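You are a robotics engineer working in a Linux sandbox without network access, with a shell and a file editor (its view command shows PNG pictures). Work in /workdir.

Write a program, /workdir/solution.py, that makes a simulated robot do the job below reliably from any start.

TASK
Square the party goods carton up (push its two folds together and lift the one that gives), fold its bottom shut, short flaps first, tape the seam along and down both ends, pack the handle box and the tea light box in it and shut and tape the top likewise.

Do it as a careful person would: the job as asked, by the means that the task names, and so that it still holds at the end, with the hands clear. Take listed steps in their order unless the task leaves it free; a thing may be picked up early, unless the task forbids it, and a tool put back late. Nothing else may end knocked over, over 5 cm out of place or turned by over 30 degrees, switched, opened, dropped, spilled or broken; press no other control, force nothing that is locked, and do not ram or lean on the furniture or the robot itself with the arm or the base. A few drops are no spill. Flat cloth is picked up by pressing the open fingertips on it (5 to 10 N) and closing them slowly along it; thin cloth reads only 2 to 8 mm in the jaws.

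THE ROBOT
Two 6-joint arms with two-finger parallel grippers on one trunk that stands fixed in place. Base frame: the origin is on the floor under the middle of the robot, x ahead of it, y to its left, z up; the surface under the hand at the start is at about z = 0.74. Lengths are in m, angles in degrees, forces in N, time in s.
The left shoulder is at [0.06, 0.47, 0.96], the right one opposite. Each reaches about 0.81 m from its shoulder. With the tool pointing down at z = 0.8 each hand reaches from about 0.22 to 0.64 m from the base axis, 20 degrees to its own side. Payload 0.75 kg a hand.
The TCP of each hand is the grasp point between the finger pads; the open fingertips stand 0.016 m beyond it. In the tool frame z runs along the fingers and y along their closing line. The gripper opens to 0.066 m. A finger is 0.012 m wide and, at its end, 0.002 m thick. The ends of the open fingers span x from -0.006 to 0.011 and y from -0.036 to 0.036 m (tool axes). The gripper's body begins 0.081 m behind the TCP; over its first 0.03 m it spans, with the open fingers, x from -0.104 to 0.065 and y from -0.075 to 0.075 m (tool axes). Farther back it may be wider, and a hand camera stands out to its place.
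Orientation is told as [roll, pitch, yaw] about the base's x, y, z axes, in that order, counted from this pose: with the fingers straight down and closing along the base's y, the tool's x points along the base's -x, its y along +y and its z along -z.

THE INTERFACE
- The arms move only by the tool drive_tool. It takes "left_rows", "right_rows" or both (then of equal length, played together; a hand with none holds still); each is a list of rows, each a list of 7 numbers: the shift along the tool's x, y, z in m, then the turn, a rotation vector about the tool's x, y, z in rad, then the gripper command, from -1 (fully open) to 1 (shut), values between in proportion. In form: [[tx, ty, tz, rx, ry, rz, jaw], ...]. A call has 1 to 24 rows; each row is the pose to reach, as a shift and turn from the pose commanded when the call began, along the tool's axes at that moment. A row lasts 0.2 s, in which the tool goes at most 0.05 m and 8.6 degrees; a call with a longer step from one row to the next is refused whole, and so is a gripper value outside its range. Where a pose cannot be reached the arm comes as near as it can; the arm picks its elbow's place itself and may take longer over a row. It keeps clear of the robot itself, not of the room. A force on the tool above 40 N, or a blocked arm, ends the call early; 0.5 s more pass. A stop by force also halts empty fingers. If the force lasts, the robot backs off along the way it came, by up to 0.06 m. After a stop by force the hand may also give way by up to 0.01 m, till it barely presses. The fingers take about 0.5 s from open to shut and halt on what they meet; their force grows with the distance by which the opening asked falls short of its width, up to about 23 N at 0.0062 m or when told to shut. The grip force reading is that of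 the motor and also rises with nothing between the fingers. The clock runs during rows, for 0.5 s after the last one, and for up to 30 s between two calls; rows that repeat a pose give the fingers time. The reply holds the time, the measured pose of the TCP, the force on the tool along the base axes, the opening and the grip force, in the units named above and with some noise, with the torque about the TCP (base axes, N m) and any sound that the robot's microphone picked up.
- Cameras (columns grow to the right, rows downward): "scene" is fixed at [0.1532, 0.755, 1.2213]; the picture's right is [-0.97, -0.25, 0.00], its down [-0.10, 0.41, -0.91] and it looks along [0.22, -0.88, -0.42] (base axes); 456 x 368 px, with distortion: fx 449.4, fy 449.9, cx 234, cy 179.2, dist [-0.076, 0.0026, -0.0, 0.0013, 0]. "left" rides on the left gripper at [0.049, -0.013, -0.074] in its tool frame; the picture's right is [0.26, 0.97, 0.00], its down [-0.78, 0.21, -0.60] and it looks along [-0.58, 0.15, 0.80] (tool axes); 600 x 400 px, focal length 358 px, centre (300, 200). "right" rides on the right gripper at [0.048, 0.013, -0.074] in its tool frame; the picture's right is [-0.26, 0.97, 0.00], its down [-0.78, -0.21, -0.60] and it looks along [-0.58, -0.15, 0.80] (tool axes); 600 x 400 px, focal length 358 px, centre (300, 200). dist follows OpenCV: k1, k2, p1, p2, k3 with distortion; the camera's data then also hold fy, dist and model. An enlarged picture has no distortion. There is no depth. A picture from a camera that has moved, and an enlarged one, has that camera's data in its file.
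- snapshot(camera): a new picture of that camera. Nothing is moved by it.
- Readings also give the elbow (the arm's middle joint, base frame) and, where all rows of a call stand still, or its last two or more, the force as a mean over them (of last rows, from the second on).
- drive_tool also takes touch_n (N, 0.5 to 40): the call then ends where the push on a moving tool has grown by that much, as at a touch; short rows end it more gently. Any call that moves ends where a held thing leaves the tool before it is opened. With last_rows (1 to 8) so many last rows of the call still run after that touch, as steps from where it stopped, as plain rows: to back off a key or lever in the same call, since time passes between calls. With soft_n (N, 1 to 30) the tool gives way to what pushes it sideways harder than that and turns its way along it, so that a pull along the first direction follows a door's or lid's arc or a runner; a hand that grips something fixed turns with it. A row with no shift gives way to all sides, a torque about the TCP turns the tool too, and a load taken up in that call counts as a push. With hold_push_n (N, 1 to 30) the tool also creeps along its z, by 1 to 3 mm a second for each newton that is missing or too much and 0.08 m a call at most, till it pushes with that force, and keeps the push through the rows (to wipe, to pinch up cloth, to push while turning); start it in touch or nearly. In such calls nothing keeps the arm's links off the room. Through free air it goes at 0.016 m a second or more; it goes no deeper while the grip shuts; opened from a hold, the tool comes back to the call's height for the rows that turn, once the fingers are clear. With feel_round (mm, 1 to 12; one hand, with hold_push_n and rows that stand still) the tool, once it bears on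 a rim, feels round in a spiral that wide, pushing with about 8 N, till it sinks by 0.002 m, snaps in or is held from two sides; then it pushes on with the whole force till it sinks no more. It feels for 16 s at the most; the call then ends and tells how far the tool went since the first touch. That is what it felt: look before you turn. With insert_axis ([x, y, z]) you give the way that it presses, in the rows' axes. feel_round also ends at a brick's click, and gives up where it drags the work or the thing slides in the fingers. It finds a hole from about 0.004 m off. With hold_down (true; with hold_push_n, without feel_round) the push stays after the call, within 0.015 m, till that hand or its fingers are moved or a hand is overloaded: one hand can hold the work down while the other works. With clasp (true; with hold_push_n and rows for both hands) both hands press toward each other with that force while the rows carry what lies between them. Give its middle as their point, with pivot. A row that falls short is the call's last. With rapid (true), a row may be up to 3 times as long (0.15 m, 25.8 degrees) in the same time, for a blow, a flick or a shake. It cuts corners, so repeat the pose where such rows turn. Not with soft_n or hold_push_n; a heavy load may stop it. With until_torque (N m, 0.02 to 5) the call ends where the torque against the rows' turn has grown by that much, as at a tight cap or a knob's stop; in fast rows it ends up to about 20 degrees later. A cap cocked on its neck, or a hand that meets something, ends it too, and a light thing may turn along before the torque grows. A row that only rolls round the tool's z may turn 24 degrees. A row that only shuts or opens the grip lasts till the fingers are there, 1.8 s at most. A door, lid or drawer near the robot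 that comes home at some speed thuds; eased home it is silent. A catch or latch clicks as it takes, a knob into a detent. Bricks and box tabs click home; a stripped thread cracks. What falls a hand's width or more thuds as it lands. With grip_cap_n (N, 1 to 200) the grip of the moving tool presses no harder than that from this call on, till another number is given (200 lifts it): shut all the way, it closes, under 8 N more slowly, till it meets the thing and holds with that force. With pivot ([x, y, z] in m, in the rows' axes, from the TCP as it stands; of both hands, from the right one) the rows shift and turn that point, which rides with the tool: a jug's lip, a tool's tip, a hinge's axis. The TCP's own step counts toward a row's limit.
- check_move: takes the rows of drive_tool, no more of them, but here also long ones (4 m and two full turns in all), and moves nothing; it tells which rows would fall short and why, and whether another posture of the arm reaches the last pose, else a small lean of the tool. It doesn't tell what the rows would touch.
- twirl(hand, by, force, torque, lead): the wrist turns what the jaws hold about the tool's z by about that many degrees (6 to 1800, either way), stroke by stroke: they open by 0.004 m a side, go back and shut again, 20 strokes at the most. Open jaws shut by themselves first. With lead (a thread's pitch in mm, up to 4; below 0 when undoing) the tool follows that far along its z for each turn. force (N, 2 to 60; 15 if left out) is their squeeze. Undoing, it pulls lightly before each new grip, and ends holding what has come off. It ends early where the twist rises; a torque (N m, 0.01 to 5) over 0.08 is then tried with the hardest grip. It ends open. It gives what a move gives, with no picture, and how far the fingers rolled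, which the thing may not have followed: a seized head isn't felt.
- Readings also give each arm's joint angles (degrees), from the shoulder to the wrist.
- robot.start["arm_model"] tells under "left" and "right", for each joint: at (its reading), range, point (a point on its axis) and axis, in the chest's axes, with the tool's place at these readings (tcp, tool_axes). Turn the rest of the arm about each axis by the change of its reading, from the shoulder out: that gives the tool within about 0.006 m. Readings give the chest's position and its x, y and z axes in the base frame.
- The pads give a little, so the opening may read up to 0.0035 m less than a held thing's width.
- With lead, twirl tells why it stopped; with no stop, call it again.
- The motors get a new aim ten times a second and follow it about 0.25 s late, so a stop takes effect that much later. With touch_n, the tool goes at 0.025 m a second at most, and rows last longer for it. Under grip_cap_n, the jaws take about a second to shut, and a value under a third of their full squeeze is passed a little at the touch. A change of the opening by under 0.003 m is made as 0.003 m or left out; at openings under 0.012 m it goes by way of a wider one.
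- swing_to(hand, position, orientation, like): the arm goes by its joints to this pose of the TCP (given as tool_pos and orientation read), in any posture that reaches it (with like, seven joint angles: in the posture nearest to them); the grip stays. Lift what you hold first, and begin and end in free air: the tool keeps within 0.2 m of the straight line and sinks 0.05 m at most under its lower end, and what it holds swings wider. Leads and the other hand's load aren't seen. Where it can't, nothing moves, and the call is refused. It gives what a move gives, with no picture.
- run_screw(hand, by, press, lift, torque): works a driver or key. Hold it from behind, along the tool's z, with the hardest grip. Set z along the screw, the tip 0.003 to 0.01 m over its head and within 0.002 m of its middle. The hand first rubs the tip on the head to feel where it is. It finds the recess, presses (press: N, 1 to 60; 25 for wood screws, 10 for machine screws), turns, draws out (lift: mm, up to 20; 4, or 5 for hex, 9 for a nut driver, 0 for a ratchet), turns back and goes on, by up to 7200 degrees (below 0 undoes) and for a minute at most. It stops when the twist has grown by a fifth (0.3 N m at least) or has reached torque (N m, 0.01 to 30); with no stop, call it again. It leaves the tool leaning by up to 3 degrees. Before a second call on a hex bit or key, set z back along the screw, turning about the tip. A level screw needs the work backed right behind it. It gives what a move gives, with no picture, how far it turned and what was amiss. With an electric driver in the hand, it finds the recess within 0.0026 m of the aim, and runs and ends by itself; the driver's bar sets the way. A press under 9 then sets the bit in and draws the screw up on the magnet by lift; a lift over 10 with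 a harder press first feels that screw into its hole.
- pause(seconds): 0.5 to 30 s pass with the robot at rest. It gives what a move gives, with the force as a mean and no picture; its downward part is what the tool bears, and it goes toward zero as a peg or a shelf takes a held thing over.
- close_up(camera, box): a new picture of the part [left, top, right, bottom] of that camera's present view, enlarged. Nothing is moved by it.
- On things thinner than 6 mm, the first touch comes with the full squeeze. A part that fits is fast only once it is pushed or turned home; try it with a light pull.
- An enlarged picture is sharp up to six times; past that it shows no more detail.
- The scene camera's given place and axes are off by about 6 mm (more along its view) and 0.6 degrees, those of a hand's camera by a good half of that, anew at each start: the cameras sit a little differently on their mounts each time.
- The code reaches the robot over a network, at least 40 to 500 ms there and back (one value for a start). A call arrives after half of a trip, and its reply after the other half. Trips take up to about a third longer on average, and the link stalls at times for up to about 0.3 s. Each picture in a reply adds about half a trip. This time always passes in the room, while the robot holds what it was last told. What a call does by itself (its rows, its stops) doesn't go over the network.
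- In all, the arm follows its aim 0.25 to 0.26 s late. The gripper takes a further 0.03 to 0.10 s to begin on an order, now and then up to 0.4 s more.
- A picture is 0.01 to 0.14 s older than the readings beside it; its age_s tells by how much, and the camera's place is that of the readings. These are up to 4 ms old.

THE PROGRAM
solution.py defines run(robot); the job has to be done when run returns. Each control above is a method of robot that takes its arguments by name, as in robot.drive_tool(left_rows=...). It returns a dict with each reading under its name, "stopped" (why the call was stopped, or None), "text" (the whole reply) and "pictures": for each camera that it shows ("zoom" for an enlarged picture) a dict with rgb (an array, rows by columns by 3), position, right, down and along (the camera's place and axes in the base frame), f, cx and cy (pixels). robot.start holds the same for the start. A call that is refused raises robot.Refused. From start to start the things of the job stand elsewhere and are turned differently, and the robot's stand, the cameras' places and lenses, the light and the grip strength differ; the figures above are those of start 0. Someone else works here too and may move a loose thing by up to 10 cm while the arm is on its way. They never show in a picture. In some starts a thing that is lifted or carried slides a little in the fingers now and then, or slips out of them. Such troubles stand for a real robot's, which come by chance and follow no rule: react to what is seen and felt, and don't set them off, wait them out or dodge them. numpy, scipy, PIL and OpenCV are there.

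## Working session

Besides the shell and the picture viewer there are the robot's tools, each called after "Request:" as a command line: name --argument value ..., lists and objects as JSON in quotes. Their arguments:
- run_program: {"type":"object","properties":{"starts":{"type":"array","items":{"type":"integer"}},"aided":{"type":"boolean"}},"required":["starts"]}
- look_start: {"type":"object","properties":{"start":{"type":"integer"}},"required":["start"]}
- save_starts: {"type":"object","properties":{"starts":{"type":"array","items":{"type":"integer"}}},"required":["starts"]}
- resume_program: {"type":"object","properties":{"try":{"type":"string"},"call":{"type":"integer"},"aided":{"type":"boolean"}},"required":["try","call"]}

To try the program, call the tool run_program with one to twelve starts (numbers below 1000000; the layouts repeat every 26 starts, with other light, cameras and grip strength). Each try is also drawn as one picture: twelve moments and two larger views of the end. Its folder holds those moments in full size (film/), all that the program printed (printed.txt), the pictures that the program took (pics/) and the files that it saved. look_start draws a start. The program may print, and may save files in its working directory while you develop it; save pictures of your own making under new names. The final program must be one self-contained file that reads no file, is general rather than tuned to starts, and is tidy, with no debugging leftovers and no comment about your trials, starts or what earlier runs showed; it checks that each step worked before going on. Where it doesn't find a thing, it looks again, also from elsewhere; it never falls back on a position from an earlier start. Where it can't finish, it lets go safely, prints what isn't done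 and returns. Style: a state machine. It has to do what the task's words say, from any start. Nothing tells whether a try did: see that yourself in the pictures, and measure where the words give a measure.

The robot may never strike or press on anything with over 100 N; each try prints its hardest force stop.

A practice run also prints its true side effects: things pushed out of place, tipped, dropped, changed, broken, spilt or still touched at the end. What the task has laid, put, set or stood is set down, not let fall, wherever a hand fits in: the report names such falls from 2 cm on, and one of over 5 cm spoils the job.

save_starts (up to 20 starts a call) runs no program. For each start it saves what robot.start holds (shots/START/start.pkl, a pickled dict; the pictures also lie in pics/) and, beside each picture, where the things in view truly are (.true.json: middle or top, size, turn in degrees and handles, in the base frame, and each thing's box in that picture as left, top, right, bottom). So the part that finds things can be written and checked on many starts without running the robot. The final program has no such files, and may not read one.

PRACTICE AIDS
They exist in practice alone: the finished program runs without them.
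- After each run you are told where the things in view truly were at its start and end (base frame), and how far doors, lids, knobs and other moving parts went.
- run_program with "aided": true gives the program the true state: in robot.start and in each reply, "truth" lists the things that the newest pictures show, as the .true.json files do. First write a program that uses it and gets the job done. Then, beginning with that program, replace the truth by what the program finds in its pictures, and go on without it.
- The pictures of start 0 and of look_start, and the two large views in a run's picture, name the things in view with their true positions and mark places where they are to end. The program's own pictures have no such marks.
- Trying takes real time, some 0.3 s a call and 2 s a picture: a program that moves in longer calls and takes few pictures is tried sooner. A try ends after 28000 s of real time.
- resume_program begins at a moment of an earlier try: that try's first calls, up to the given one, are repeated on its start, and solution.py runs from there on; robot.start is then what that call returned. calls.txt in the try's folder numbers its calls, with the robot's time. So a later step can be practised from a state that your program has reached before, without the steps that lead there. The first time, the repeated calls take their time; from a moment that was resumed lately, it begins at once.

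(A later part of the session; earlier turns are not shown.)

Request:
run_program --starts '[39,33,29,26,47,48]' --aided true

```text
start 39: the program ran to its end; ended at 772 s after 455 calls; force stops 0; side effects: none; picture: runs/126_start39/film.png
truly, at the start (base frame, m): party goods carton middle [0.43, -0.03, 0.742], turned -90.0 degrees; handle box middle [0.366, 0.178, 0.759], turned 103.0 degrees; party goods carton inside top [0.375, -0.03, 0.828], turned -90.0 degrees; tea light box middle [0.586, 0.275, 0.758], turned 90.0 degrees; party goods carton front bottom flap middle [0.326, -0.03, 0.742], turned to 0.0 degrees (shut 90.0, open 0.0); party goods carton left bottom flap middle [0.33, 0.005, 0.749], turned to 0.0 degrees (shut 90.0, open 0.0); party goods carton back bottom flap middle [0.326, -0.2, 0.752], turned to 0.0 degrees (shut 90.0, open 0.0); party goods carton left wall middle [0.43, 0.005, 0.749], turned to 2.0 degrees (shut 90.0, open 0.0); party goods carton back wall middle [0.43, -0.2, 0.752], turned to 178.0 degrees (shut 90.0, open 0.0); party goods carton left top flap middle [0.53, 0.005, 0.749], turned to 0.0 degrees (shut 90.0, open 0.0); party goods carton front top flap middle [0.534, -0.03, 0.742], turned to 0.0 degrees (shut 90.0, open 0.0); party goods carton back top flap middle [0.534, -0.2, 0.752], turned to 0.0 degrees (shut 90.0, open 0.0)
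truly, at the end (base frame, m): party goods carton middle [0.28, -0.039, 0.802], turned 90.0 degrees; handle box middle [0.364, 0.312, 0.759], turned 174.0 degrees; party goods carton inside top [0.366, -0.04, 0.748], turned 90.0 degrees; tea light box middle [0.549, 0.315, 0.758], turned 175.0 degrees; party goods carton right wall middle [0.367, 0.086, 0.802], turned to 87.8 degrees (shut 90.0, open 0.0); party goods carton right top flap middle [0.367, 0.086, 0.902], turned to -0.0 degrees (shut 90.0, open 0.0); party goods carton right bottom flap middle [0.369, 0.042, 0.746], turned to 89.9 degrees (shut 90.0, open 0.0); party goods carton left top flap middle [0.366, -0.158, 0.902], turned to -0.0 degrees (shut 90.0, open 0.0); party goods carton back bottom flap middle [0.41, -0.033, 0.742], turned to 90.1 degrees (shut 90.0, open 0.0); party goods carton front bottom flap middle [0.323, -0.039, 0.742], turned to 90.2 degrees (shut 90.0, open 0.0); party goods carton back wall middle [0.453, -0.034, 0.802], turned to 92.2 degrees (shut 90.0, open 0.0); cord end middle [0.337, 0.673, 0.746], turned 180.0 degrees; party goods carton back top flap middle [0.452, -0.034, 0.906], turned to 1.3 degrees (shut 90.0, open 0.0); party goods carton front top flap middle [0.279, -0.039, 0.906], turned to -1.5 degrees (shut 90.0, open 0.0); cord end middle [0.291, 0.673, 0.746], turned 0.0 degrees; party goods carton left wall middle [0.366, -0.158, 0.802], turned to 87.8 degrees (shut 90.0, open 0.0)
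truly, parts that move: party goods carton front bottom flap turns from 90 (shut) to 0 (open) degrees: 0 at the start, -4.4 to 90.4 on the way, 90.2 at the end; party goods carton left bottom flap turns from 90 (shut) to 0 (open) degrees: 0 at the start, 0 to 167.4 on the way, 90 at the end; party goods carton back bottom flap turns from 90 (shut) to 0 (open) degrees: 0 at the start, -3.1 to 90.3 on the way, 90.1 at the end; party goods carton left wall turns from 90 (shut) to 0 (open) degrees: 2 at the start, 2 to 129.5 on the way, 87.8 at the end; party goods carton back wall turns from 90 (shut) to 0 (open) degrees: 178 at the start, 50.5 to 178 on the way, 92.2 at the end; party goods carton left top flap turns from 90 (shut) to 0 (open) degrees: 0 at the start, -0.1 to 0 on the way, -0 at the end; party goods carton front top flap turns from 90 (shut) to 0 (open) degrees: 0 at the start, -1.9 to 2.7 on the way, -1.5 at the end; party goods carton back top flap turns from 90 (shut) to 0 (open) degrees: 0 at the start, -1.8 to 6.4 on the way, 1.3 at the end
make_room: the handle box is not seen
rips {'far': 3, 'top': 11, 'near': 3}
pack: the handle box is not seen
pack: the handle box is not seen
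pack: the handle box is not seen
pack: the handle box is not seen
END top recover ['pack the handle box', 'pack the tea light box', 'fold the top shut', 'tape the top']

start 33: the program ran to its end; ended at 1331 s after 812 calls; force stops 0; side effects: none; picture: runs/126_start33/film.png
truly, at the start (base frame, m): party goods carton middle [0.387, -0.025, 0.742], turned -90.0 degrees; handle box middle [0.359, 0.245, 0.759], turned -70.0 degrees; party goods carton inside top [0.332, -0.025, 0.828], turned -90.0 degrees; tea light box middle [0.573, 0.256, 0.758], turned 177.0 degrees; party goods carton left wall middle [0.387, 0.01, 0.749], turned to 2.0 degrees (shut 90.0, open 0.0); party goods carton front bottom flap middle [0.283, -0.025, 0.742], turned to 0.0 degrees (shut 90.0, open 0.0); party goods carton left bottom flap middle [0.287, 0.011, 0.749], turned to 0.0 degrees (shut 90.0, open 0.0); party goods carton back wall middle [0.386, -0.195, 0.752], turned to 178.0 degrees (shut 90.0, open 0.0); party goods carton back bottom flap middle [0.282, -0.194, 0.752], turned to 0.0 degrees (shut 90.0, open 0.0); party goods carton front top flap middle [0.491, -0.026, 0.742], turned to 0.0 degrees (shut 90.0, open 0.0); party goods carton left top flap middle [0.487, 0.009, 0.749], turned to 0.0 degrees (shut 90.0, open 0.0); party goods carton back top flap middle [0.49, -0.196, 0.752], turned to 0.0 degrees (shut 90.0, open 0.0); carton leaflet middle [0.753, -0.084, 0.873], turned -92.0 degrees
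truly, at the end (base frame, m): party goods carton middle [0.378, -0.189, 0.802], turned 168.0 degrees; party goods carton back top flap middle [0.4, -0.06, 0.863], turned to 90.3 degrees (shut 90.0, open 0.0); party goods carton back wall middle [0.409, -0.018, 0.802], turned to 91.8 degrees (shut 90.0, open 0.0); party goods carton left top flap middle [0.47, -0.121, 0.859], turned to 90.0 degrees (shut 90.0, open 0.0); party goods carton right top flap middle [0.317, -0.086, 0.859], turned to 90.4 degrees (shut 90.0, open 0.0); party goods carton front top flap middle [0.387, -0.147, 0.863], turned to 90.0 degrees (shut 90.0, open 0.0); party goods carton left wall middle [0.513, -0.128, 0.802], turned to 88.2 degrees (shut 90.0, open 0.0); party goods carton right wall middle [0.274, -0.079, 0.802], turned to 88.2 degrees (shut 90.0, open 0.0); carton leaflet middle [0.753, -0.084, 0.873], turned -92.0 degrees
truly, parts that move: party goods carton left wall turns from 90 (shut) to 0 (open) degrees: 2 at the start, 2 to 129.2 on the way, 88.2 at the end; party goods carton front bottom flap turns from 90 (shut) to 0 (open) degrees: 0 at the start, -5.6 to 90.3 on the way, 90 at the end; party goods carton left bottom flap turns from 90 (shut) to 0 (open) degrees: 0 at the start, -2.7 to 160.8 on the way, 89.7 at the end; party goods carton back wall turns from 90 (shut) to 0 (open) degrees: 178 at the start, 50.8 to 178 on the way, 91.8 at the end; party goods carton back bottom flap turns from 90 (shut) to 0 (open) degrees: 0 at the start, -5.5 to 90.3 on the way, 90 at the end; party goods carton front top flap turns from 90 (shut) to 0 (open) degrees: 0 at the start, -4.2 to 90.3 on the way, 90 at the end; party goods carton left top flap turns from 90 (shut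) to 0 (open) degrees: 0 at the start, -0.7 to 148.9 on the way, 90 at the end; party goods carton back top flap turns from 90 (shut) to 0 (open) degrees: 0 at the start, -8.6 to 90.3 on the way, 90.3 at the end
fold_long_flaps: a long flap has escaped the hand
rips {'far': 5, 'top': 12, 'near': 4}
pack handle box -0.0014016813189375865 [-0.0122 -0.0329  0.7828]
pack tea light box 0.0013713516481419497 [-0.0118  0.0298  0.7856]
take_gun: the right hand cannot reach [ 0.342 -0.534  0.929]
tape_far_end: the roller is not seen
rips {'far': 3, 'top': 2}
rips {'far': 7, 'top': 13, 'near': 4}
END top None []

start 29: the program ran to its end; ended at 152 s after 90 calls; force stops 0; side effects: none; picture: runs/126_start29/film.png
truly, at the start (base frame, m): party goods carton middle [0.53, -0.24, 0.742], turned -103.0 degrees; handle box middle [0.357, 0.13, 0.759], turned 51.0 degrees; party goods carton inside top [0.477, -0.227, 0.828], turned -103.0 degrees; tea light box middle [0.533, 0.037, 0.758], turned -1.0 degrees; small bucket middle [0.51, 0.594, 0.794], turned -102.0 degrees; party goods carton back bottom flap middle [0.39, -0.381, 0.752], turned to 0.0 degrees (shut 90.0, open 0.0); cord end middle [0.337, 0.523, 0.746], turned 180.0 degrees; party goods carton front bottom flap middle [0.429, -0.216, 0.742], turned to 0.0 degrees (shut 90.0, open 0.0); small bucket middle [0.525, 0.762, 0.794], turned -76.0 degrees; party goods carton right bottom flap middle [0.385, -0.416, 0.745], turned to -0.0 degrees (shut 90.0, open 0.0); party goods carton left bottom flap middle [0.441, -0.182, 0.749], turned to 0.0 degrees (shut 90.0, open 0.0); party goods carton back wall middle [0.491, -0.405, 0.752], turned to 178.0 degrees (shut 90.0, open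 0.0); party goods carton left wall middle [0.538, -0.206, 0.749], turned to 2.0 degrees (shut 90.0, open 0.0); party goods carton back top flap middle [0.592, -0.429, 0.752], turned to 0.0 degrees (shut 90.0, open 0.0); party goods carton front top flap middle [0.631, -0.264, 0.742], turned to 0.0 degrees (shut 90.0, open 0.0); party goods carton left top flap middle [0.635, -0.229, 0.749], turned to 0.0 degrees (shut 90.0, open 0.0)
truly, at the end (base frame, m): party goods carton middle [0.53, -0.24, 0.742], turned -103.0 degrees; handle box middle [0.37, 0.221, 0.759], turned -1.0 degrees; party goods carton inside top [0.477, -0.227, 0.828], turned -103.0 degrees; tea light box middle [0.533, 0.037, 0.758], turned -1.0 degrees; party goods carton left bottom flap middle [0.441, -0.182, 0.749], turned to 0.0 degrees (shut 90.0, open 0.0); party goods carton left wall middle [0.538, -0.206, 0.749], turned to 2.0 degrees (shut 90.0, open 0.0); party goods carton front bottom flap middle [0.429, -0.216, 0.742], turned to 0.0 degrees (shut 90.0, open 0.0); party goods carton left top flap middle [0.635, -0.229, 0.749], turned to 0.0 degrees (shut 90.0, open 0.0); party goods carton front top flap middle [0.631, -0.264, 0.742], turned to 0.0 degrees (shut 90.0, open 0.0); party goods carton back bottom flap middle [0.39, -0.381, 0.752], turned to 0.0 degrees (shut 90.0, open 0.0); carton leaflet middle [0.807, -0.289, 0.873], turned -92.0 degrees; party goods carton right bottom flap middle [0.385, -0.416, 0.745], turned to -0.0 degrees (shut 90.0, open 0.0); party goods carton back wall middle [0.491, -0.405, 0.752], turned to 178.0 degrees (shut 90.0, open 0.0)
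truly, parts that move: party goods carton back bottom flap turns from 90 (shut) to 0 (open) degrees: 0 at the start, 0 to 0 on the way, 0 at the end; party goods carton front bottom flap turns from 90 (shut) to 0 (open) degrees: 0 at the start, 0 to 0 on the way, 0 at the end; party goods carton right bottom flap turns from 90 (shut) to 0 (open) degrees: -0 at the start, -0 to -0 on the way, -0 at the end; party goods carton left bottom flap turns from 90 (shut) to 0 (open) degrees: 0 at the start, 0 to 0 on the way, 0 at the end; party goods carton back wall turns from 90 (shut) to 0 (open) degrees: 178 at the start, 178 to 178 on the way, 178 at the end; party goods carton left wall turns from 90 (shut) to 0 (open) degrees: 2 at the start, 2 to 2 on the way, 2 at the end; party goods carton back top flap turns from 90 (shut) to 0 (open) degrees: 0 at the start, 0 to 0 on the way, 0 at the end; party goods carton front top flap turns from 90 (shut) to 0 (open) degrees: 0 at the start, 0 to 0 on the way, 0 at the end
make_room: the tea light box is not seen
make_room: the tea light box is not seen
make_room: the tea light box is not seen
make_room: the tea light box is not seen
make_room: the tea light box is not seen
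END bottom recover ['square the carton up', 'fold the bottom shut', 'tape the bottom', 'pack the handle box', 'pack the tea light box', 'fold the top shut', 'tape the top', 'put the tape gun back']

start 26: the program ran to its end; ended at 1474 s after 901 calls; force stops 0; side effects: parcel back top is still touched; parcel front top is still touched; tape gun is still touched; picture: runs/126_start26/film.png
truly, at the start (base frame, m): handle box middle [0.27, 0.193, 0.759], turned -99.0 degrees; party goods carton inside top [0.222, -0.15, 0.828], turned -64.0 degrees; tea light box middle [0.443, 0.113, 0.758], turned -46.0 degrees; party goods carton back top flap middle [0.438, -0.233, 0.752], turned to 0.0 degrees (shut 90.0, open 0.0); party goods carton back wall middle [0.345, -0.279, 0.752], turned to 178.0 degrees (shut 90.0, open 0.0); party goods carton front top flap middle [0.364, -0.08, 0.742], turned to 0.0 degrees (shut 90.0, open 0.0); party goods carton back bottom flap middle [0.252, -0.324, 0.752], turned to 0.0 degrees (shut 90.0, open 0.0); party goods carton left top flap middle [0.345, -0.051, 0.749], turned to 0.0 degrees (shut 90.0, open 0.0); party goods carton left wall middle [0.255, -0.094, 0.749], turned to 2.0 degrees (shut 90.0, open 0.0); carton leaflet middle [0.694, -0.292, 0.873], turned -97.0 degrees; party goods carton front bottom flap middle [0.177, -0.172, 0.742], turned to 0.0 degrees (shut 90.0, open 0.0); party goods carton left bottom flap middle [0.165, -0.138, 0.749], turned to 0.0 degrees (shut 90.0, open 0.0); blue tape gun middle [0.374, -0.638, 0.769], turned 13.0 degrees
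truly, at the end (base frame, m): party goods carton middle [0.363, -0.175, 0.802], turned 163.0 degrees; party goods carton right top flap middle [0.311, -0.067, 0.859], turned to 90.6 degrees (shut 90.0, open 0.0); party goods carton back top flap middle [0.396, -0.048, 0.863], turned to 90.3 degrees (shut 90.0, open 0.0); party goods carton front top flap middle [0.375, -0.133, 0.863], turned to 89.5 degrees (shut 90.0, open 0.0); blue tape gun middle [0.434, -0.096, 1.023], turned -18.0 degrees; party goods carton left top flap middle [0.461, -0.115, 0.859], turned to 90.2 degrees (shut 90.0, open 0.0); party goods carton left wall middle [0.502, -0.126, 0.802], turned to 88.4 degrees (shut 90.0, open 0.0); carton leaflet middle [0.694, -0.292, 0.873], turned -97.0 degrees
truly, parts that move: party goods carton back top flap turns from 90 (shut) to 0 (open) degrees: 0 at the start, -4.3 to 90.3 on the way, 90.3 at the end; party goods carton back wall turns from 90 (shut) to 0 (open) degrees: 178 at the start, 46.8 to 178 on the way, 91.7 at the end; party goods carton front top flap turns from 90 (shut) to 0 (open) degrees: 0 at the start, -3.5 to 90.3 on the way, 89.5 at the end; party goods carton back bottom flap turns from 90 (shut) to 0 (open) degrees: 0 at the start, -5 to 90.3 on the way, 90 at the end; party goods carton left top flap turns from 90 (shut) to 0 (open) degrees: 0 at the start, 0 to 148.8 on the way, 90.2 at the end; party goods carton left wall turns from 90 (shut) to 0 (open) degrees: 2 at the start, 2 to 133.2 on the way, 88.4 at the end; party goods carton front bottom flap turns from 90 (shut) to 0 (open) degrees: 0 at the start, -2.9 to 90.3 on the way, 89.9 at the end; party goods carton left bottom flap turns from 90 (shut) to 0 (open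) degrees: 0 at the start, 0 to 163.4 on the way, 89.7 at the end
make_room: stopped in row 6 (left hand): the held thing left the tool
tape_far_end: the roller is not seen
rips {'far': 4, 'top': 2}
rips {'far': 8, 'top': 13, 'near': 5}
pack handle box -0.00020168131893760766 [-0.0116 -0.0339  0.7836]
pack tea light box 0.0017713516481421276 [-0.0164  0.0318  0.7838]
tape_far_end: the roller is not seen
rips {'far': 3, 'top': 2}
tape_far_end: the roller is not seen
rips {'far': 7, 'top': 4}
tape_far_end: the roller is not seen
END top recover ['tape the top', 'put the tape gun back']

start 47: the program ran to its end; ended at 364 s after 200 calls; force stops 0; side effects: none; picture: runs/126_start47/film.png
truly, at the start (base frame, m): handle box middle [0.527, 0.256, 0.759], turned -52.0 degrees; party goods carton inside top [0.37, -0.091, 0.828], turned -70.0 degrees; tea light box middle [0.654, 0.102, 0.758], turned 23.0 degrees; cord end middle [0.341, 0.573, 0.746], turned 0.0 degrees; cord end middle [0.387, 0.573, 0.746], turned 180.0 degrees; small bucket middle [0.56, 0.644, 0.794], turned -102.0 degrees; party goods carton left bottom flap middle [0.315, -0.074, 0.749], turned to 0.0 degrees (shut 90.0, open 0.0); party goods carton front bottom flap middle [0.324, -0.108, 0.742], turned to 0.0 degrees (shut 90.0, open 0.0); small bucket middle [0.575, 0.812, 0.794], turned -76.0 degrees; party goods carton left wall middle [0.409, -0.039, 0.749], turned to 2.0 degrees (shut 90.0, open 0.0); party goods carton back bottom flap middle [0.383, -0.267, 0.752], turned to 0.0 degrees (shut 90.0, open 0.0); party goods carton back wall middle [0.48, -0.231, 0.752], turned to 178.0 degrees (shut 90.0, open 0.0); small bucket middle [0.565, 0.98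, 0.794], turned -86.0 degrees; party goods carton left top flap middle [0.502, -0.004, 0.749], turned to 0.0 degrees (shut 90.0, open 0.0); party goods carton front top flap middle [0.518, -0.035, 0.742], turned to 0.0 degrees (shut 90.0, open 0.0)
truly, at the end (base frame, m): party goods carton middle [0.401, -0.07, 0.742], turned -84.0 degrees; handle box middle [0.368, 0.235, 0.759], turned -3.0 degrees; party goods carton inside top [0.347, -0.076, 0.828], turned -84.0 degrees; tea light box middle [0.547, 0.224, 0.758], turned -3.0 degrees; party goods carton left wall middle [0.398, -0.035, 0.749], turned to 2.0 degrees (shut 90.0, open 0.0); party goods carton left bottom flap middle [0.298, -0.046, 0.749], turned to -0.1 degrees (shut 90.0, open 0.0); party goods carton front bottom flap middle [0.298, -0.082, 0.742], turned to 0.2 degrees (shut 90.0, open 0.0); party goods carton right wall middle [0.424, -0.274, 0.745], turned to 2.0 degrees (shut 90.0, open 0.0); party goods carton left top flap middle [0.497, -0.025, 0.749], turned to 0.0 degrees (shut 90.0, open 0.0); party goods carton back wall middle [0.42, -0.239, 0.752], turned to 178.0 degrees (shut 90.0, open 0.0); party goods carton front top flap middle [0.505, -0.059, 0.742], turned to 0.0 degrees (shut 90.0, open 0.0); party goods carton back bottom flap middle [0.317, -0.251, 0.751], turned to 0.4 degrees (shut 90.0, open 0.0); party goods carton back top flap middle [0.523, -0.228, 0.752], turned to 0.0 degrees (shut 90.0, open 0.0); blue tape gun middle [0.548, -0.601, 0.769], turned 24.0 degrees; carton leaflet middle [0.78, -0.219, 0.873], turned -91.0 degrees
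truly, parts that move: party goods carton left bottom flap turns from 90 (shut) to 0 (open) degrees: 0 at the start, -0.1 to 0 on the way, -0.1 at the end; party goods carton front bottom flap turns from 90 (shut) to 0 (open) degrees: 0 at the start, 0 to 0.2 on the way, 0.2 at the end; party goods carton left wall turns from 90 (shut) to 0 (open) degrees: 2 at the start, 2 to 2 on the way, 2 at the end; party goods carton back bottom flap turns from 90 (shut) to 0 (open) degrees: 0 at the start, 0 to 0.4 on the way, 0.4 at the end; party goods carton back wall turns from 90 (shut) to 0 (open) degrees: 178 at the start, 178 to 178 on the way, 178 at the end; party goods carton left top flap turns from 90 (shut) to 0 (open) degrees: 0 at the start, 0 to 0 on the way, 0 at the end; party goods carton front top flap turns from 90 (shut) to 0 (open) degrees: 0 at the start, 0 to 0 on the way, 0 at the end; party goods carton back top flap turns from 90 (shut) to 0 (open) degrees: 0 at the start, 0 to 0 on the way, 0 at the end
square_up: the carton is not between the hands
square_up: the carton is not between the hands
square_up: the carton is not between the hands
square_up: the carton is not between the hands
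square_up: the carton is not between the hands
END bottom recover ['square the carton up', 'fold the bottom shut', 'tape the bottom', 'pack the handle box', 'pack the tea light box', 'fold the top shut', 'tape the top', 'put the tape gun back']

start 48: the program ran to its end; ended at 1018 s after 472 calls; force stops 0; side effects: parcel back bottom is still touched; parcel front bottom is still touched; tape gun is still touched; picture: runs/126_start48/film.png
truly, at the start (base frame, m): party goods carton middle [0.386, -0.298, 0.742], turned -93.0 degrees; handle box middle [0.278, 0.023, 0.759], turned -6.0 degrees; party goods carton inside top [0.332, -0.295, 0.828], turned -93.0 degrees; tea light box middle [0.404, -0.06, 0.758], turned 87.0 degrees; small bucket middle [0.41, 0.544, 0.794], turned -102.0 degrees; small bucket middle [0.425, 0.712, 0.794], turned -76.0 degrees; cord end middle [0.237, 0.473, 0.746], turned 180.0 degrees; party goods carton back wall middle [0.379, -0.467, 0.752], turned to 178.0 degrees (shut 90.0, open 0.0); party goods carton back bottom flap middle [0.275, -0.463, 0.752], turned to 0.0 degrees (shut 90.0, open 0.0); party goods carton back top flap middle [0.482, -0.472, 0.752], turned to 0.0 degrees (shut 90.0, open 0.0); blue tape gun middle [0.444, -0.684, 0.769], turned 20.0 degrees; party goods carton front bottom flap middle [0.283, -0.293, 0.742], turned to 0.0 degrees (shut 90.0, open 0.0); party goods carton left wall middle [0.388, -0.262, 0.749], turned to 2.0 degrees (shut 90.0, open 0.0); party goods carton left bottom flap middle [0.288, -0.258, 0.749], turned to 0.0 degrees (shut 90.0, open 0.0); party goods carton front top flap middle [0.49, -0.302, 0.742], turned to 0.0 degrees (shut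 90.0, open 0.0); party goods carton left top flap middle [0.488, -0.267, 0.749], turned to 0.0 degrees (shut 90.0, open 0.0)
truly, at the end (base frame, m): handle box middle [0.368, 0.217, 0.759], turned 3.0 degrees; party goods carton inside top [0.331, -0.131, 0.941], turned -23.0 degrees; tea light box middle [0.551, 0.218, 0.758], turned -178.0 degrees; party goods carton left bottom flap middle [0.261, -0.103, 0.941], turned to 92.9 degrees (shut 90.0, open 0.0); party goods carton front bottom flap middle [0.314, -0.171, 0.947], turned to 90.3 degrees (shut 90.0, open 0.0); party goods carton back bottom flap middle [0.354, -0.093, 0.947], turned to 90.3 degrees (shut 90.0, open 0.0); party goods carton left wall middle [0.222, -0.085, 0.886], turned to 87.7 degrees (shut 90.0, open 0.0); blue tape gun middle [0.385, -0.153, 1.107], turned -18.0 degrees; party goods carton back wall middle [0.371, -0.053, 0.886], turned to 92.3 degrees (shut 90.0, open 0.0); party goods carton right wall middle [0.447, -0.179, 0.886], turned to 87.7 degrees (shut 90.0, open 0.0); party goods carton back top flap middle [0.371, -0.051, 0.783], turned to -2.4 degrees (shut 90.0, open 0.0)
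truly, parts that move: party goods carton back wall turns from 90 (shut) to 0 (open) degrees: 178 at the start, 45.3 to 178 on the way, 92.3 at the end; party goods carton back bottom flap turns from 90 (shut) to 0 (open) degrees: 0 at the start, -3.2 to 90.4 on the way, 90.3 at the end; party goods carton back top flap turns from 90 (shut) to 0 (open) degrees: 0 at the start, -7.7 to 3.2 on the way, -2.4 at the end; party goods carton front bottom flap turns from 90 (shut) to 0 (open) degrees: 0 at the start, -2.7 to 90.4 on the way, 90.3 at the end; party goods carton left wall turns from 90 (shut) to 0 (open) degrees: 2 at the start, 2 to 134.7 on the way, 87.7 at the end; party goods carton left bottom flap turns from 90 (shut) to 0 (open) degrees: 0 at the start, -0.9 to 164.6 on the way, 92.9 at the end; party goods carton front top flap turns from 90 (shut) to 0 (open) degrees: 0 at the start, -1.4 to 8.1 on the way, 2.4 at the end; party goods carton left top flap turns from 90 (shut) to 0 (open) degrees: 0 at the start, 0 to 0 on the way, -0 at the end
fold_long_flaps: a long flap has escaped the hand
fold_long_flaps: a long flap has escaped the hand
tape_far_end: the roller is not seen
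rips {'far': 4, 'top': 1}
tape_far_end: the roller is not seen
rips {'far': 6, 'top': 3}
tape_far_end: the roller is not seen
END bottom recover ['tape the bottom', 'pack the handle box', 'pack the tea light box', 'fold the top shut', 'tape the top', 'put the tape gun back']
```

```bash
cd /workdir; cat src/b_eyes.py
```

```text
# ---------------------------------------------------------------------------- pictures

# Each colour as (log red/green, log blue/green) from grey, and how far it spreads along and across that.
COLOURS = {"mat": ((-0.25, -0.24), 0.10, 0.08), "card": ((0.22, -0.38), 0.11, 0.08), "tape": ((0.42, -0.88), 0.2, 0.1),
           "orange": ((0.74, -0.85), 0.3, 0.11), "purple": ((0.38, 0.62), 0.25, 0.12), "blue": ((-0.5, 0.38), 0.22, 0.12),
           "grey": ((0.03, -0.01), 0.09, 0.08)}


def colour_shares(rgb):
    """How much each pixel looks like each colour, with grey split into "light" and "dark", as on the robot."""
    level = np.log(cv2.GaussianBlur(rgb.astype(np.float32), (0, 0), 0.7) + 4)
    chroma = level[..., [0, 2]] - level[..., [1]]
    greys = chroma[(np.linalg.norm(chroma, axis=2) < 0.16) & (level[..., 1] > 3.2)]
    chroma = chroma - (np.median(greys, axis=0) if len(greys) > 500 else 0)
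    fits = {}
    for name, (centre, along, across) in COLOURS.items():
        a, b = unit(centre)
        offset = (chroma - centre) @ np.array([[a / along, -b / across], [b / along, a / across]])
        fits[name] = (1 + (offset ** 2).sum(axis=2) / 4) ** -4
    total = sum(fits.values()) / np.clip((level.max(axis=2) - 2.6) / 0.5, 1e-6, 1)
    shares = {name: (fit / total).astype(np.float32) for name, fit in fits.items()}
    grey, light = shares.pop("grey"), np.clip((level[..., 1] - 4.65) / 0.3, 0, 1)
    return dict(shares, light=grey * light, dark=grey * (1 - light))


class View:
    """A picture with its camera. A hand's camera is truly turned by some degrees about that hand."""

    def __init__(self, picture, hand_position=None):
        self.position = vec(*picture["position"])
        self.axes = np.array([picture[axis] for axis in ("right", "down", "along")], float).T
        self.focal = vec(picture["f"], picture.get("fy", picture["f"]))
        self.centre = vec(picture["cx"], picture["cy"]) - 0.5
        self.rgb = np.ascontiguousarray(picture["rgb"])
        if picture.get("dist") is not None:
            matrix = np.block([[np.diag(self.focal), self.centre[:, None]], [UP]])
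            self.rgb = cv2.undistort(self.rgb, matrix, vec(*picture["dist"]))
        self.on_hand = hand_position is not None
        self.pivot = hand_position if self.on_hand else self.position
        turn, shift = (math.radians(3), 0.005) if self.on_hand else (math.radians(0.45), 0.005)
        self.slack = vec(turn, turn, turn, shift, shift, shift, 0.6)
        self.shares = colour_shares(self.rgb)
        self.clear = np.ones(self.rgb.shape[:2], np.float32)

    def camera(self, correction=None):
        """The camera's place and axes; a correction holds a turn, a shift and the swelling of outlines."""
        if correction is None:
            return self.position, self.axes
        turn = turned(correction[:3])
        return self.pivot + turn @ (self.position - self.pivot) + correction[3:6], turn @ self.axes

    def pinned(self, correction, shift):
        """This view with its camera corrected, and then free only to shift by about so much."""
        view = copy.copy(self)
        view.position, view.axes = self.camera(correction)
        view.on_hand, view.slack = False, vec(1e-4, 1e-4, 1e-4, shift, shift, shift, 0.5)
        return view

    def project(self, points, correction=None):
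        position, axes = self.camera(correction)
        local = (points - position) @ axes
        return np.where(local[..., 2:] > 0.02, local[..., :2] / np.maximum(local[..., 2:], 0.02), 9) * self.focal + self.centre

    def rays(self, pixels, correction=None):
        position, axes = self.camera(correction)
        flat = (pixels - self.centre) / self.focal
        return position, np.concatenate([flat, np.ones_like(flat[..., :1])], axis=-1) @ axes.T

    def covers(self, faces, pixels, correction):
        """Which of the pixels show one of the faces."""
        position, rays = self.rays(pixels, correction)
        normals = np.cross(faces[:, 1], faces[:, 2])
        duals = np.linalg.inv(np.stack([faces[:, 1], faces[:, 2], normals], axis=-1))
        start, step = np.einsum("fij,fj->fi", duals, position - faces[:, 0]), np.einsum("fij,nj->nfi", duals, rays)
        depth = -start[:, 2] / np.where(np.abs(step[..., 2]) > 1e-9, step[..., 2], 1e-9)
        inside = np.abs(start[:, :2] + depth[..., None] * step[..., :2] - 0.5).max(axis=2) <= 0.5
        return (inside & (depth > 0)).any(axis=1)

    def without(self, faces):
        """This view with the faces blanked, so that they speak neither for a thing nor against it."""
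        view, (height, width) = copy.copy(self), self.clear.shape
        rest = ~self.covers(faces, np.mgrid[:width, :height].T.reshape(-1, 2), None).reshape(height, width)
        view.shares = {name: share * rest for name, share in self.shares.items()}
        return view

    def evidence(self, colours):
        """How much each pixel speaks for a thing, by the weights in colours; other colours speak against it."""
        others = sum(share for name, share in self.shares.items() if name not in colours)
        return (sum(weight * self.shares[name] for name, weight in colours.items())
                - cv2.morphologyEx(others, cv2.MORPH_OPEN, np.ones((5, 5))))


def sample(image, pixels):
    """The image's values at the pixels, with 0 outside it."""
    return ndimage.map_coordinates(image, [pixels[..., 1], pixels[..., 0]], order=1, cval=0.0)


# ---------------------------------------------------------------------------- models of the things

# A model gives, for its own measures, a thing's faces in its own frame: each as a corner and two edges.
Model = namedtuple("Model", "faces colours")


def cuboid(low, high):
    low, edges = vec(*low), np.diag(vec(*high) - vec(*low))
    return [(low + far * edges[i], edges[i - 1], edges[i - 2]) for i in range(3) for far in (0, 1)]


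def drum(x, y, radius, low, high):
    rim = [vec(x, y, high) + radius * heading(angle) for angle in range(0, 361, 30)]
    return ([(a, b - a, (low - high) * UP) for a, b in zip(rim, rim[1:])]
            + [(rim[i], rim[i + 1] - rim[i], rim[i + 7] - rim[i]) for i in range(6)])


def box_model(name):
    length, width, height = BOX_SIZES[name]
    faces = cuboid((-length / 2, -width / 2, TABLE), (length / 2, width / 2, TABLE + height))
    return Model(lambda: faces, {BOX_COLOURS[name]: 1, "dark": 0.3, "light": 0, "tape": 0})


def gun_faces():
    return drum(0, 0, 0.0535, TABLE + 0.005, TABLE + 0.053) + cuboid((-0.188, -0.0365, TABLE + 0.013),
                                                                     (-0.062, -0.0165, TABLE + 0.045))


def finger_faces(length):
    """The ends of the open fingers, in the tool's frame."""
    return [(vec(-0.0016, side * 0.033, 0.016), vec(0.0102, 0, 0), length * vec(x, side * y, -1))
            for side in (-1, 1) for x, y in ((0.208, 0.423), (0.3, 0), (-0.171, 0))]


def tape_faces():
    """The gun's tape, from the roll to round the roller."""
    low = GUN_ROLLER[2] - TAPE_WIDTH / 2
    route = [vec(0.047, 0.025, low)] + [vec(*GUN_ROLLER[:2], low) + ROLLER_RADIUS * heading(angle)
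                                        for angle in range(-150, 31, 45)]
    return [(a, b - a, TAPE_WIDTH * UP) for a, b in zip(route, route[1:])]


def moved(faces, origin, axes):
    faces = np.array(faces) @ axes.T
    faces[:, 0] += origin
    return faces


def tube_faces(opening):
    """The carton on its front wall, opened by an angle; flat, it is the blank."""
    corner, length = vec(0.1225, -FLAP - WALL / 2, TABLE + 0.002), vec(0, 2 * FLAP + WALL, 0)
    long, short = vec(-0.245, 0, 0), vec(-0.173 * cosd(opening), 0, 0.173 * sind(opening) + 0.003)
    return [(corner, long, length), (corner, short, length), (corner + short, long, length),
            (corner + long, short, length)]


def standing_faces(end, skew, left, right, near, far):
    """The standing carton, out of square by skew, with its upper flaps folded in by these angles."""
    along, across = vec(HALF_LENGTH - 0.001, 0, 0), (HALF_WIDTH - 0.001) * heading(90 + skew)
    corners = [a * along + b * across for a, b in ((1, -1), (1, 1), (-1, 1), (-1, -1), (1, -1))]
    faces = [(corners[0] + TABLE * UP, -2 * along, 2 * across)] if end == "top" else []
    for a, b, angle, lift in zip(corners, corners[1:], (left, near, right, far), (0, BOARD) * 2):
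        hinge, inward = a + (RIM[end] + lift) * UP, np.cross(UP, unit(b - a))
        faces += [(hinge, b - a, (TABLE - hinge[2]) * UP),
                  (hinge, b - a, FLAP * (cosd(angle) * UP + sind(angle) * inward))]
    return faces


GUN_MODEL = Model(gun_faces, dict(blue=1, tape=1, orange=1, card=0, dark=0))
CARD = dict(card=1, tape=1, orange=0, dark=0)


def placed(model, values):
    """The model's faces in the base frame; values holds x, y, yaw and the model's own measures."""
    return moved(model.faces(*values[3:]), vec(*values[:2], 0), rot_z(values[2]))


def spots(faces, index, shares):
    return faces[index, 0] + np.einsum("ni,nij->nj", shares, faces[index, 1:])


# ---------------------------------------------------------------------------- fitting models to pictures

Fit = namedtuple("Fit", "values spread support edges corrections")


def search(model, views, xs, ys, yaws, measures=((),)):
    """Of all these places and measures, those at which most of the model falls on its colours.

    A hand's camera is allowed to see the model somewhat off, as far as it may be turned.
    """
    step, middle = xs[1] - xs[0], vec(xs.mean(), ys.mean(), TABLE)
    maps, allowances = [], []
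    for view in views:
        distance = np.linalg.norm(middle - view.position)
        maps.append(cv2.GaussianBlur(view.evidence(model.colours), (0, 0),
                                     0.3 * step * view.focal[0] / distance))
        offsets = np.mgrid[-6:7, -6:7] * step / (view.slack[0] * distance + view.slack[3])
        allowances.append(-0.03 * (offsets ** 2).sum(axis=0))
    shifts = np.stack(np.meshgrid(xs, ys, [0], indexing="ij"), axis=-1)
    random, best = np.random.default_rng(0), (-np.inf, None)
    for own in measures:
        faces = np.array(model.faces(*own))
        ends = np.cumsum(np.linalg.norm(np.cross(faces[:, 1], faces[:, 2]), axis=1))
        points = spots(faces, np.searchsorted(ends, np.linspace(0, ends[-1], 200)), random.beta(0.7, 0.7, (200, 2)))
        for yaw in yaws:
            cloud = shifts + points @ rot_z(yaw).T
            scores = sum(ndimage.grey_dilation(sample(image, view.project(cloud)).mean(axis=2), structure=allowance)
                         for view, image, allowance in zip(views, maps, allowances))
            if scores.max() > best[0]:
                best = scores.max(), vec(*shifts.reshape(-1, 3)[scores.argmax(), :2], yaw, *own)
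    return best[1]


def aim(view, faces, evidence):
    """The correction that turns a hand's camera so that the faces fall on their colours."""
    if not view.on_hand:
        return np.zeros(7)
    cell, span = 4, 11
    coarse = cv2.resize(evidence, None, fx=1 / cell, fy=1 / cell, interpolation=cv2.INTER_AREA)
    rows, columns = np.mgrid[-span:coarse.shape[0] + span, -span:coarse.shape[1] + span]
    pixels = np.stack([columns, rows], axis=-1).reshape(-1, 2) * cell + (cell - 1) / 2
    mask = view.covers(faces, pixels, None).reshape(rows.shape).astype(np.float32)
    scores = cv2.matchTemplate(mask, coarse, cv2.TM_CCORR) / (mask.sum() + 20)
    offsets = np.mgrid[span:-span - 1:-1, span:-span - 1:-1] * cell
    down, right = offsets.reshape(2, -1)[:, (scores - 0.15 * (offsets ** 2).sum(axis=0) / (span * cell) ** 2).argmax()]
    return np.concatenate([view.axes @ vec(down, -right, 0) / view.focal[0], np.zeros(4)])


def edge_spots(faces, spacing):
    """Points along all the faces' edges: the face, the shares of its two edges, and which edge it follows."""
    found = [(index, np.roll((share, far), edge), edge) for index, face in enumerate(faces) for edge in (0, 1)
             for count in [math.ceil(np.linalg.norm(face[1 + edge]) / spacing)]
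             for share in (np.arange(count) + 0.5) / count for far in (0, 1)]
    return [np.array(column) for column in zip(*found)]


def find_outline(view, evidence, faces, edges, correction, reach):
    """Follows the model's outline and looks across it, reach pixels each way, for where the colours end.

    Returns the points on the outline, their outward normals, how far out the colours end, and whether
    that was seen sharply. Where the thing is hidden, only a bound is known, and the offset is what breaks it.
    """
    index, shares, edge = edges
    points = spots(faces, index, shares)
    pixels = view.project(points, correction)
    tangents = view.project(points + 0.01 * faces[index, 1 + edge], correction) - pixels
    normals = tangents[:, ::-1] * (1, -1) / (np.linalg.norm(tangents, axis=1, keepdims=True) + 1e-9)
    side = (view.covers(faces, pixels - 1.5 * normals, correction).astype(int)
            - view.covers(faces, pixels + 1.5 * normals, correction))
    keep = np.flatnonzero((side != 0) & np.all((pixels > 2) & (pixels < vec(*evidence.shape[::-1]) - 3), axis=1))
    normals = normals[keep] * side[keep, None]
    steps = np.linspace(-reach, reach, 41)
    profiles = sample(evidence, pixels[keep, None] + (steps[:, None] + correction[6]) * normals[:, None])
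    sums = (np.cumsum(profiles, axis=1) - profiles / 2) * (steps[1] - steps[0])
    near_best = sums >= sums.max(axis=1, keepdims=True) - 0.35
    inner, outer = steps[near_best.argmax(axis=1)], steps[40 - near_best[:, ::-1].argmax(axis=1)]
    sharp = (outer - inner < 3.5) & (inner > -reach) & (outer < reach)
    return keep, normals, np.where(sharp, (inner + outer) / 2, np.clip(0, inner, outer)), sharp


def fit(model, views, start, slack, reaches=(24, 24, 16, 12, 8, 8, 6, 6, 6)):
    """Moves the model, and the cameras within their slack, till its outline lies on that in the views."""
    maps = [view.evidence(model.colours) for view in views]
    faces = placed(model, start)
    edges = edge_spots(faces, np.ptp(faces[:, 0], axis=0).max() / 35)
    count = len(start)
    slacks = np.concatenate([slack] + [view.slack for view in views])
    expected = np.concatenate([start, np.zeros(7 * len(views))])
    state = np.concatenate([start] + [aim(view, faces, image) for view, image in zip(views, maps)])
    for reach in reaches:
        faces = placed(model, state[:count])
        nudged = [placed(model, state[:count] + 0.01 * nudge) for nudge in np.diag(slack)]
        normal, pull, agreeing, telling = np.eye(len(state)), (expected - state) / slacks, [], []
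        for number, (view, image) in enumerate(zip(views, maps)):
            own = slice(count + 7 * number, count + 7 * number + 7)
            scale = max(1, 0.3 / np.linalg.norm(faces[:, 0].mean(axis=0) - view.position))
            keep, normals, offsets, sharp = find_outline(view, image, faces, edges, state[own], reach * scale)
            normals, offsets = normals / scale, offsets / scale
            index, shares = edges[0][keep], edges[1][keep]
            points = spots(faces, index, shares)
            tried = ([view.project(spots(other, index, shares), state[own]) for other in nudged]
                     + [view.project(points, state[own] + 0.01 * nudge) for nudge in np.diag(view.slack)])
            slopes = ((np.array(tried) - view.project(points, state[own])) * normals).sum(axis=2).T / 0.01
            slopes[:, -1] = view.slack[-1]
            rows = np.zeros((len(keep), len(state)))
            rows[:, :count], rows[:, own] = slopes[:, :count], slopes[:, count:]
            used = sharp | (offsets != 0)
            weights = used * np.clip(1 - (offsets / (0.8 * reach)) ** 2, 0, 1) ** 2 * 12 / reach / (10 + used.sum() / 15)
            normal += rows.T @ (weights[:, None] * rows)
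            pull += rows.T @ (weights * offsets)
            agreeing.append(np.sum(sharp & (np.abs(offsets) < 2.5)))
            telling.append(np.sum(sharp | (np.abs(offsets) >= 2.5)))
        state = state + slacks * np.linalg.solve(normal, pull)
    spread = slack * np.sqrt(np.diag(np.linalg.inv(normal))[:count])
    return Fit(state[:count], spread, sum(agreeing) / (sum(telling) + 5), agreeing, state[count:].reshape(-1, 7))


def around(value, span, step):
    return value + step * np.arange(-round(span / step), round(span / step) + 1)


ALONGS, ACROSSES = around(0, 0.12, 0.001), around(0, 0.075, 0.0005)


def from_above(view, image, carton, z):
    """The part of the image that shows the carton's top, in rows along the seam and columns across it."""
    grid = np.stack(np.meshgrid(ALONGS, ACROSSES, [z], indexing="ij"), axis=-1)[:, :, 0]
    return sample(image, view.project(carton.point() + grid @ rot_z(carton.yaw).T))


def darkness(view, carton, z, size):
    """How much darker the carton's top is in marks of up to this size than around them."""
    level = np.log(from_above(view, view.rgb[..., 0].astype(np.float32), carton, z) + 4)
    return (ndimage.grey_closing(level, size) - level) * from_above(view, view.clear, carton, z)


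def on_seam(view, carton, z):
    """The view with its camera moved so that the seam, bare or taped, lies where it should."""
    tape = from_above(view, view.shares["tape"], carton, z)
    band = 3 * ndimage.uniform_filter1d(tape, 96, axis=1) - 2 * ndimage.uniform_filter1d(tape, 144, axis=1)
    marks = np.minimum(darkness(view, carton, z, (1, 15)), 0.5) + 0.2 * band

    def strength(line):
        columns = (line[0] + sind(line[1]) * ALONGS - ACROSSES[0]) / 0.0005
        return sample(marks, np.stack([columns, np.arange(len(ALONGS))], axis=-1)).mean()

    shift, turn = max(itertools.product(around(0, 0.02, 0.0005), around(0, 6, 0.3)), key=strength)
    print("      seam %.0f %.1f %.2f" % (shift * 1e3, turn, strength((shift, turn))))
    if strength((shift, turn)) < 0.07:
        raise Unseen("the seam is not seen")
    seen, view = Place(*carton.point(0, shift)[:2], carton.yaw + turn), copy.copy(view)
    view.position, view.axes = carton.point(*seen.local(view.position)), rot_z(-turn) @ view.axes
    return view


def sunk_edge(views, found, end, flap):
    """How sharply all the views show a short flap's free edge at or below the rim, against the carton's dark inside."""
    levels = [np.log(view.rgb.astype(np.float32) + 8).transpose(2, 0, 1) for view in views]

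    def steps(angle):
        faces = standing_faces(end, found.values[3], angle, angle, 0, 0)
        hinge, length, width = moved(faces, vec(*found.values[:2], 0), rot_z(found.values[2]))[4 * flap - 7]
        for view, channels, correction in zip(views, levels, found.corrections):
            pixels = view.project(hinge + width + np.linspace(0.2, 0.8, 12)[:, None] * length, correction)
            across = 3 * unit((pixels[-1] - pixels[0])[::-1] * (1, -1))
            yield np.linalg.norm([np.median(sample(level, pixels + across) - sample(level, pixels - across))
                                  for level in channels])

    return max(min(steps(angle)) for angle in range(81, 121, 2))


Standing = namedtuple("Standing", "place skew short_flaps long_flaps")

# How far the short and the long flaps are folded in at the stages of shutting one end.
UPRIGHT, BROKEN, CREASED, AJAR, SPRUNG, CLOSED = (0, 0), (32, 0), (95, 0), (92, 25), (90, 50), (90, 90)


class Eyes:
    """Finds the things in fresh pictures."""

    def __init__(self, arms):
        self.arms = arms
        self.mounts = {hand: [] for hand in HANDS}
        self.astride = None

    def look(self, cameras=HANDS + ("scene",)):
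        views = []
        for camera in cameras:
            picture = self.arms.call("snapshot", camera=camera)["pictures"][camera]
            views.append(self.hand_view(camera, picture) if camera in HANDS else View(picture))
        return views

    def hand_view(self, hand, picture):
        """The open fingers in the first pictures show how far the camera sits off its given place."""
        pose, mounts = self.arms.pose(hand), self.mounts[hand]
        view = View(picture, pose.p)
        if len(mounts) < 5 and self.arms.width(hand) > 0.065:
            fingers = Model(lambda: moved(finger_faces(0.03), pose.p, pose.R), dict(dark=1))
            found = fit(fingers, [view.pinned(None, 0.004)], np.zeros(3), vec(1e-6, 1e-6, 1e-4))
            if found.support > 0.5:
                mounts.append(found.corrections[0, 3:6] @ pose.R)
        if mounts:
            view.position = view.position + pose.R @ np.median(mounts, axis=0)
        for corner, one, other in moved(finger_faces(0.05), pose.p, pose.R):
            outline = view.project(corner + np.array([0 * one, one, one + other, other])).astype(np.int32)
            cv2.fillConvexPoly(view.clear, outline, 0)
        view.clear = cv2.erode(view.clear, np.ones((17, 17)))
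        return view

    @staticmethod
    def locate(name, model, views, starts, slack=(0.03, 0.03, 12), least=0.5, **options):
        """The best fit from these starts, if it is a good one."""
        found = max((fit(model, views, start, vec(*slack), **options) for start in starts), key=lambda one: one.support)
        if found.support < least or sum(found.edges) < 25 or found.spread[:2].max() > 0.015:
            raise Unseen(f"the {name} is not seen")
        return found

    def gun(self):
        views = self.look(("right", "scene"))
        start = search(GUN_MODEL, views, around(0.5, 0.26, 0.015), around(-0.6, 0.26, 0.015), around(12, 60, 10))
        return Place(*self.locate("tape gun", GUN_MODEL, views, [start]).values)

    def gun_below(self, prior):
        views = self.look(("right",))
        start = search(GUN_MODEL, views, around(prior.x, 0.03, 0.006), around(prior.y, 0.03, 0.006), [prior.yaw])
        return Place(*self.locate("tape gun", GUN_MODEL, views, [start, vec(*prior)]).values)

    def boxes(self, names, cameras=HANDS + ("scene",)):
        views, places = self.look(cameras), {}
        for name in names:
            model = box_model(name)
            start = search(model, views, around(0.46, 0.28, 0.015), around(0.16, 0.32, 0.015), range(-90, 90, 15))
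            places[name] = Place(*self.locate(name, model, views, [start]).values)
        return places

    def box_below(self, name, prior):
        model, views = box_model(name), self.look(("left",))
        start = search(model, views, around(prior.x, 0.04, 0.005), around(prior.y, 0.04, 0.005), around(prior.yaw, 12, 6))
        return Place(*self.locate(name, model, views, [start, vec(*prior)]).values)

    def packed(self, name, carton):
        """Whether the left hand, from above, sees the box's colour in the carton."""
        (view,), (length, width, height) = self.look(("left",)), BOX_SIZES[name]
        patches = cv2.morphologyEx(np.float32(view.shares[BOX_COLOURS[name]] > 0.6), cv2.MORPH_OPEN, np.ones((5, 5)))
        area = from_above(view, patches, carton, TABLE + 2 * BOARD + height).sum() * 0.001 * 0.0005
        print("      colour area", round(area / (length * width), 2))
        return area > 0.2 * length * width

    def fit_lying(self, views, flat):
        model = Model(tube_faces, CARD)
        start = search(model, views, around(0.42, 0.2, 0.02), around(-0.12, 0.26, 0.02), around(90, 42, 7),
                       [(2,)] if flat else [(2,), (30,), (55,), (76,)])
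        return self.locate("carton", model, views, [start], (0.03, 0.03, 12, 0.5 if flat else 15))

    def fit_standing(self, views, prior, end, stages):
        model = Model(lambda *own: standing_faces(end, *own), CARD)
        starts = [search(model, views, around(prior.x, 0.14, 0.014), around(prior.y, 0.14, 0.014),
                         around(prior.yaw, 40, 8), [(0, short, short, long, long)]) for short, long in stages]
        return self.locate("carton", model, views, starts, (0.03, 0.03, 12, 6, 25, 25, 10, 10))

    def lying(self, flat):
        """The carton on its side: the middle of the wall that it lies on, and how far it is open."""
        values = self.fit_lying(self.look(), flat).values
        return Place(*values[:3]), values[3]

    def standing(self, prior, end, stages, cameras=HANDS + ("scene",)):
        """The standing carton, which is at one of the stages, with how far it is out of square and its flaps' angles."""
        values = self.fit_standing(self.look(cameras), prior, end, stages).values
        return Standing(Place(*values[:3]), values[3], values[4:6], values[6:])

    def short_flaps(self, prior, end):
        """The standing carton, and whether both its short flaps stay down."""
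        views = self.look()
        found = self.fit_standing(views, prior, end, (BROKEN, CREASED))
        print("      sunk", [round(sunk_edge(views[:2], found, end, flap), 2) for flap in (0, 1)])
        return Place(*found.values[:3]), all(sunk_edge(views[:2], found, end, flap) > 0.3 for flap in (0, 1))

    def stands(self, prior):
        """Whether the opened carton looks more like standing on its end than like lying on its side."""
        views, supports = self.look(), {}
        with contextlib.suppress(Unseen):
            found = self.fit_standing(views, prior, "bottom", [UPRIGHT])
            supports[True] = found.support - 0.005 * np.abs(found.values[4:]).max()
        with contextlib.suppress(Unseen):
            supports[False] = self.fit_lying(views, False).support
        if not supports:
            raise Unseen("the carton is not seen")
        return max(supports, key=supports.get)

    def shut(self, prior, end, slack):
        """The shut carton, and the left hand's view of it with the camera set right by the seam."""
        model, views = Model(lambda: standing_faces(end, 0, 90, 90, 90, 90), CARD), self.look(("left",))
        found = self.locate("carton", model, views, [vec(*prior)], slack, least=0.3)
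        carton = Place(*found.values)
        return carton, on_seam(views[0].pinned(found.corrections[0], 1e-4), carton, TOP[end])

    def roller(self, prior, end, guess):
        """The held gun's roller, as the left hand sees it from astride the seam."""
        carton, view = self.shut(prior, end, (1e-4, 1e-4, 0.1))
        self.astride = view.position, view.axes
        hand = self.arms.pose("right")
        lid = cuboid((-HALF_LENGTH - 0.004, -HALF_WIDTH, TABLE), (HALF_LENGTH, HALF_WIDTH, TOP[end]))[-1:]
        view = view.without(moved(lid, carton.point(), rot_z(carton.yaw)))

        def held(swing, slide, nod):
            axes = hand.R @ rot_y(swing - 90) @ rot_z(nod) @ rot_x(180)
            return hand.p[2] * UP - axes @ (GUN_GRIP - vec(slide, 0, 0)), axes

        model = Model(lambda *own: moved(tape_faces(), *held(*own)), dict(tape=1, orange=1, card=-0.5, dark=0))
        swing = math.degrees(math.atan2(guess[0], guess[2]))
        start = search(model, [view], around(hand.p[0], 0.004, 0.004), around(hand.p[1], 0.004, 0.004), [0],
                       itertools.product(around(swing, 30, 2), around(0.005, 0.036, 0.009), [0]))
        values = self.locate("roller", model, [view], [vec(*hand.p[:2], *start[2:])], (0.004, 0.004, 1e-4, 10, 0.015, 3),
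                             reaches=(16, 12, 12, 8, 8, 6, 6)).values
        origin, axes = held(*values[3:])
        return vec(*values[:2], 0) + origin + axes @ GUN_ROLLER

    def roller_ahead(self, carton, end, along):
        """How far across the seam the roller is, by the tape over it as seen from astride the seam."""
        (view,) = self.look(("left",))
        view.position, view.axes = self.astride
        grid = np.stack(np.meshgrid([along], ACROSSES, TOP[end] + around(0.024, 0.006, 0.002)), axis=-1)[:, 0]
        tape = sample(view.shares["tape"] + view.shares["orange"],
                      view.project(carton.point() + grid @ rot_z(carton.yaw).T)).mean(axis=1)
        band = 3 * ndimage.uniform_filter1d(tape, 96) - 2 * ndimage.uniform_filter1d(tape, 144)
        print("      band %.2f" % band.max())
        if band.max() < 0.5:
            raise Unseen("the roller is not seen")
        return vec(along, ACROSSES[band > band.max() - 0.05].mean())

    def roller_on_top(self, prior, end, guess):
        """How far along and across the seam the roller is, by its black end as seen from the left."""
        carton, view = self.shut(prior, end, (0.012, 0.012, 2))
        dark = darkness(view, carton, TOP[end], (25, 50)) > 0.8
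        window = (np.abs(ALONGS - guess) < 0.04) & (np.abs(ALONGS) < 0.1)
        rows, columns = np.nonzero(dark & window[:, None] & (np.abs(ACROSSES) > 0.003) & (ACROSSES > -0.066))
        if len(rows) < 40:
            raise Unseen("the roller is not seen")
        last = np.argsort(columns)[:20]
        return vec(ALONGS[rows[last]].mean(), ACROSSES[columns[last]].mean() + ROLLER_END)

    def bare_seam(self, prior, end):
        """How much of the shut carton's seam has no tape on it."""
        carton, view = self.shut(prior, end, (0.012, 0.012, 2))
        seam = np.ix_(np.abs(ALONGS) < 0.112, np.abs(ACROSSES) < 0.018)
        tape, clear = (from_above(view, image, carton, TOP[end])[seam].mean(axis=1)
                       for image in (view.shares["tape"] + view.shares["orange"], view.clear))
        covered = tape > 0.4
        return 0.001 * np.sum(~covered & (clear > 0.9))
```

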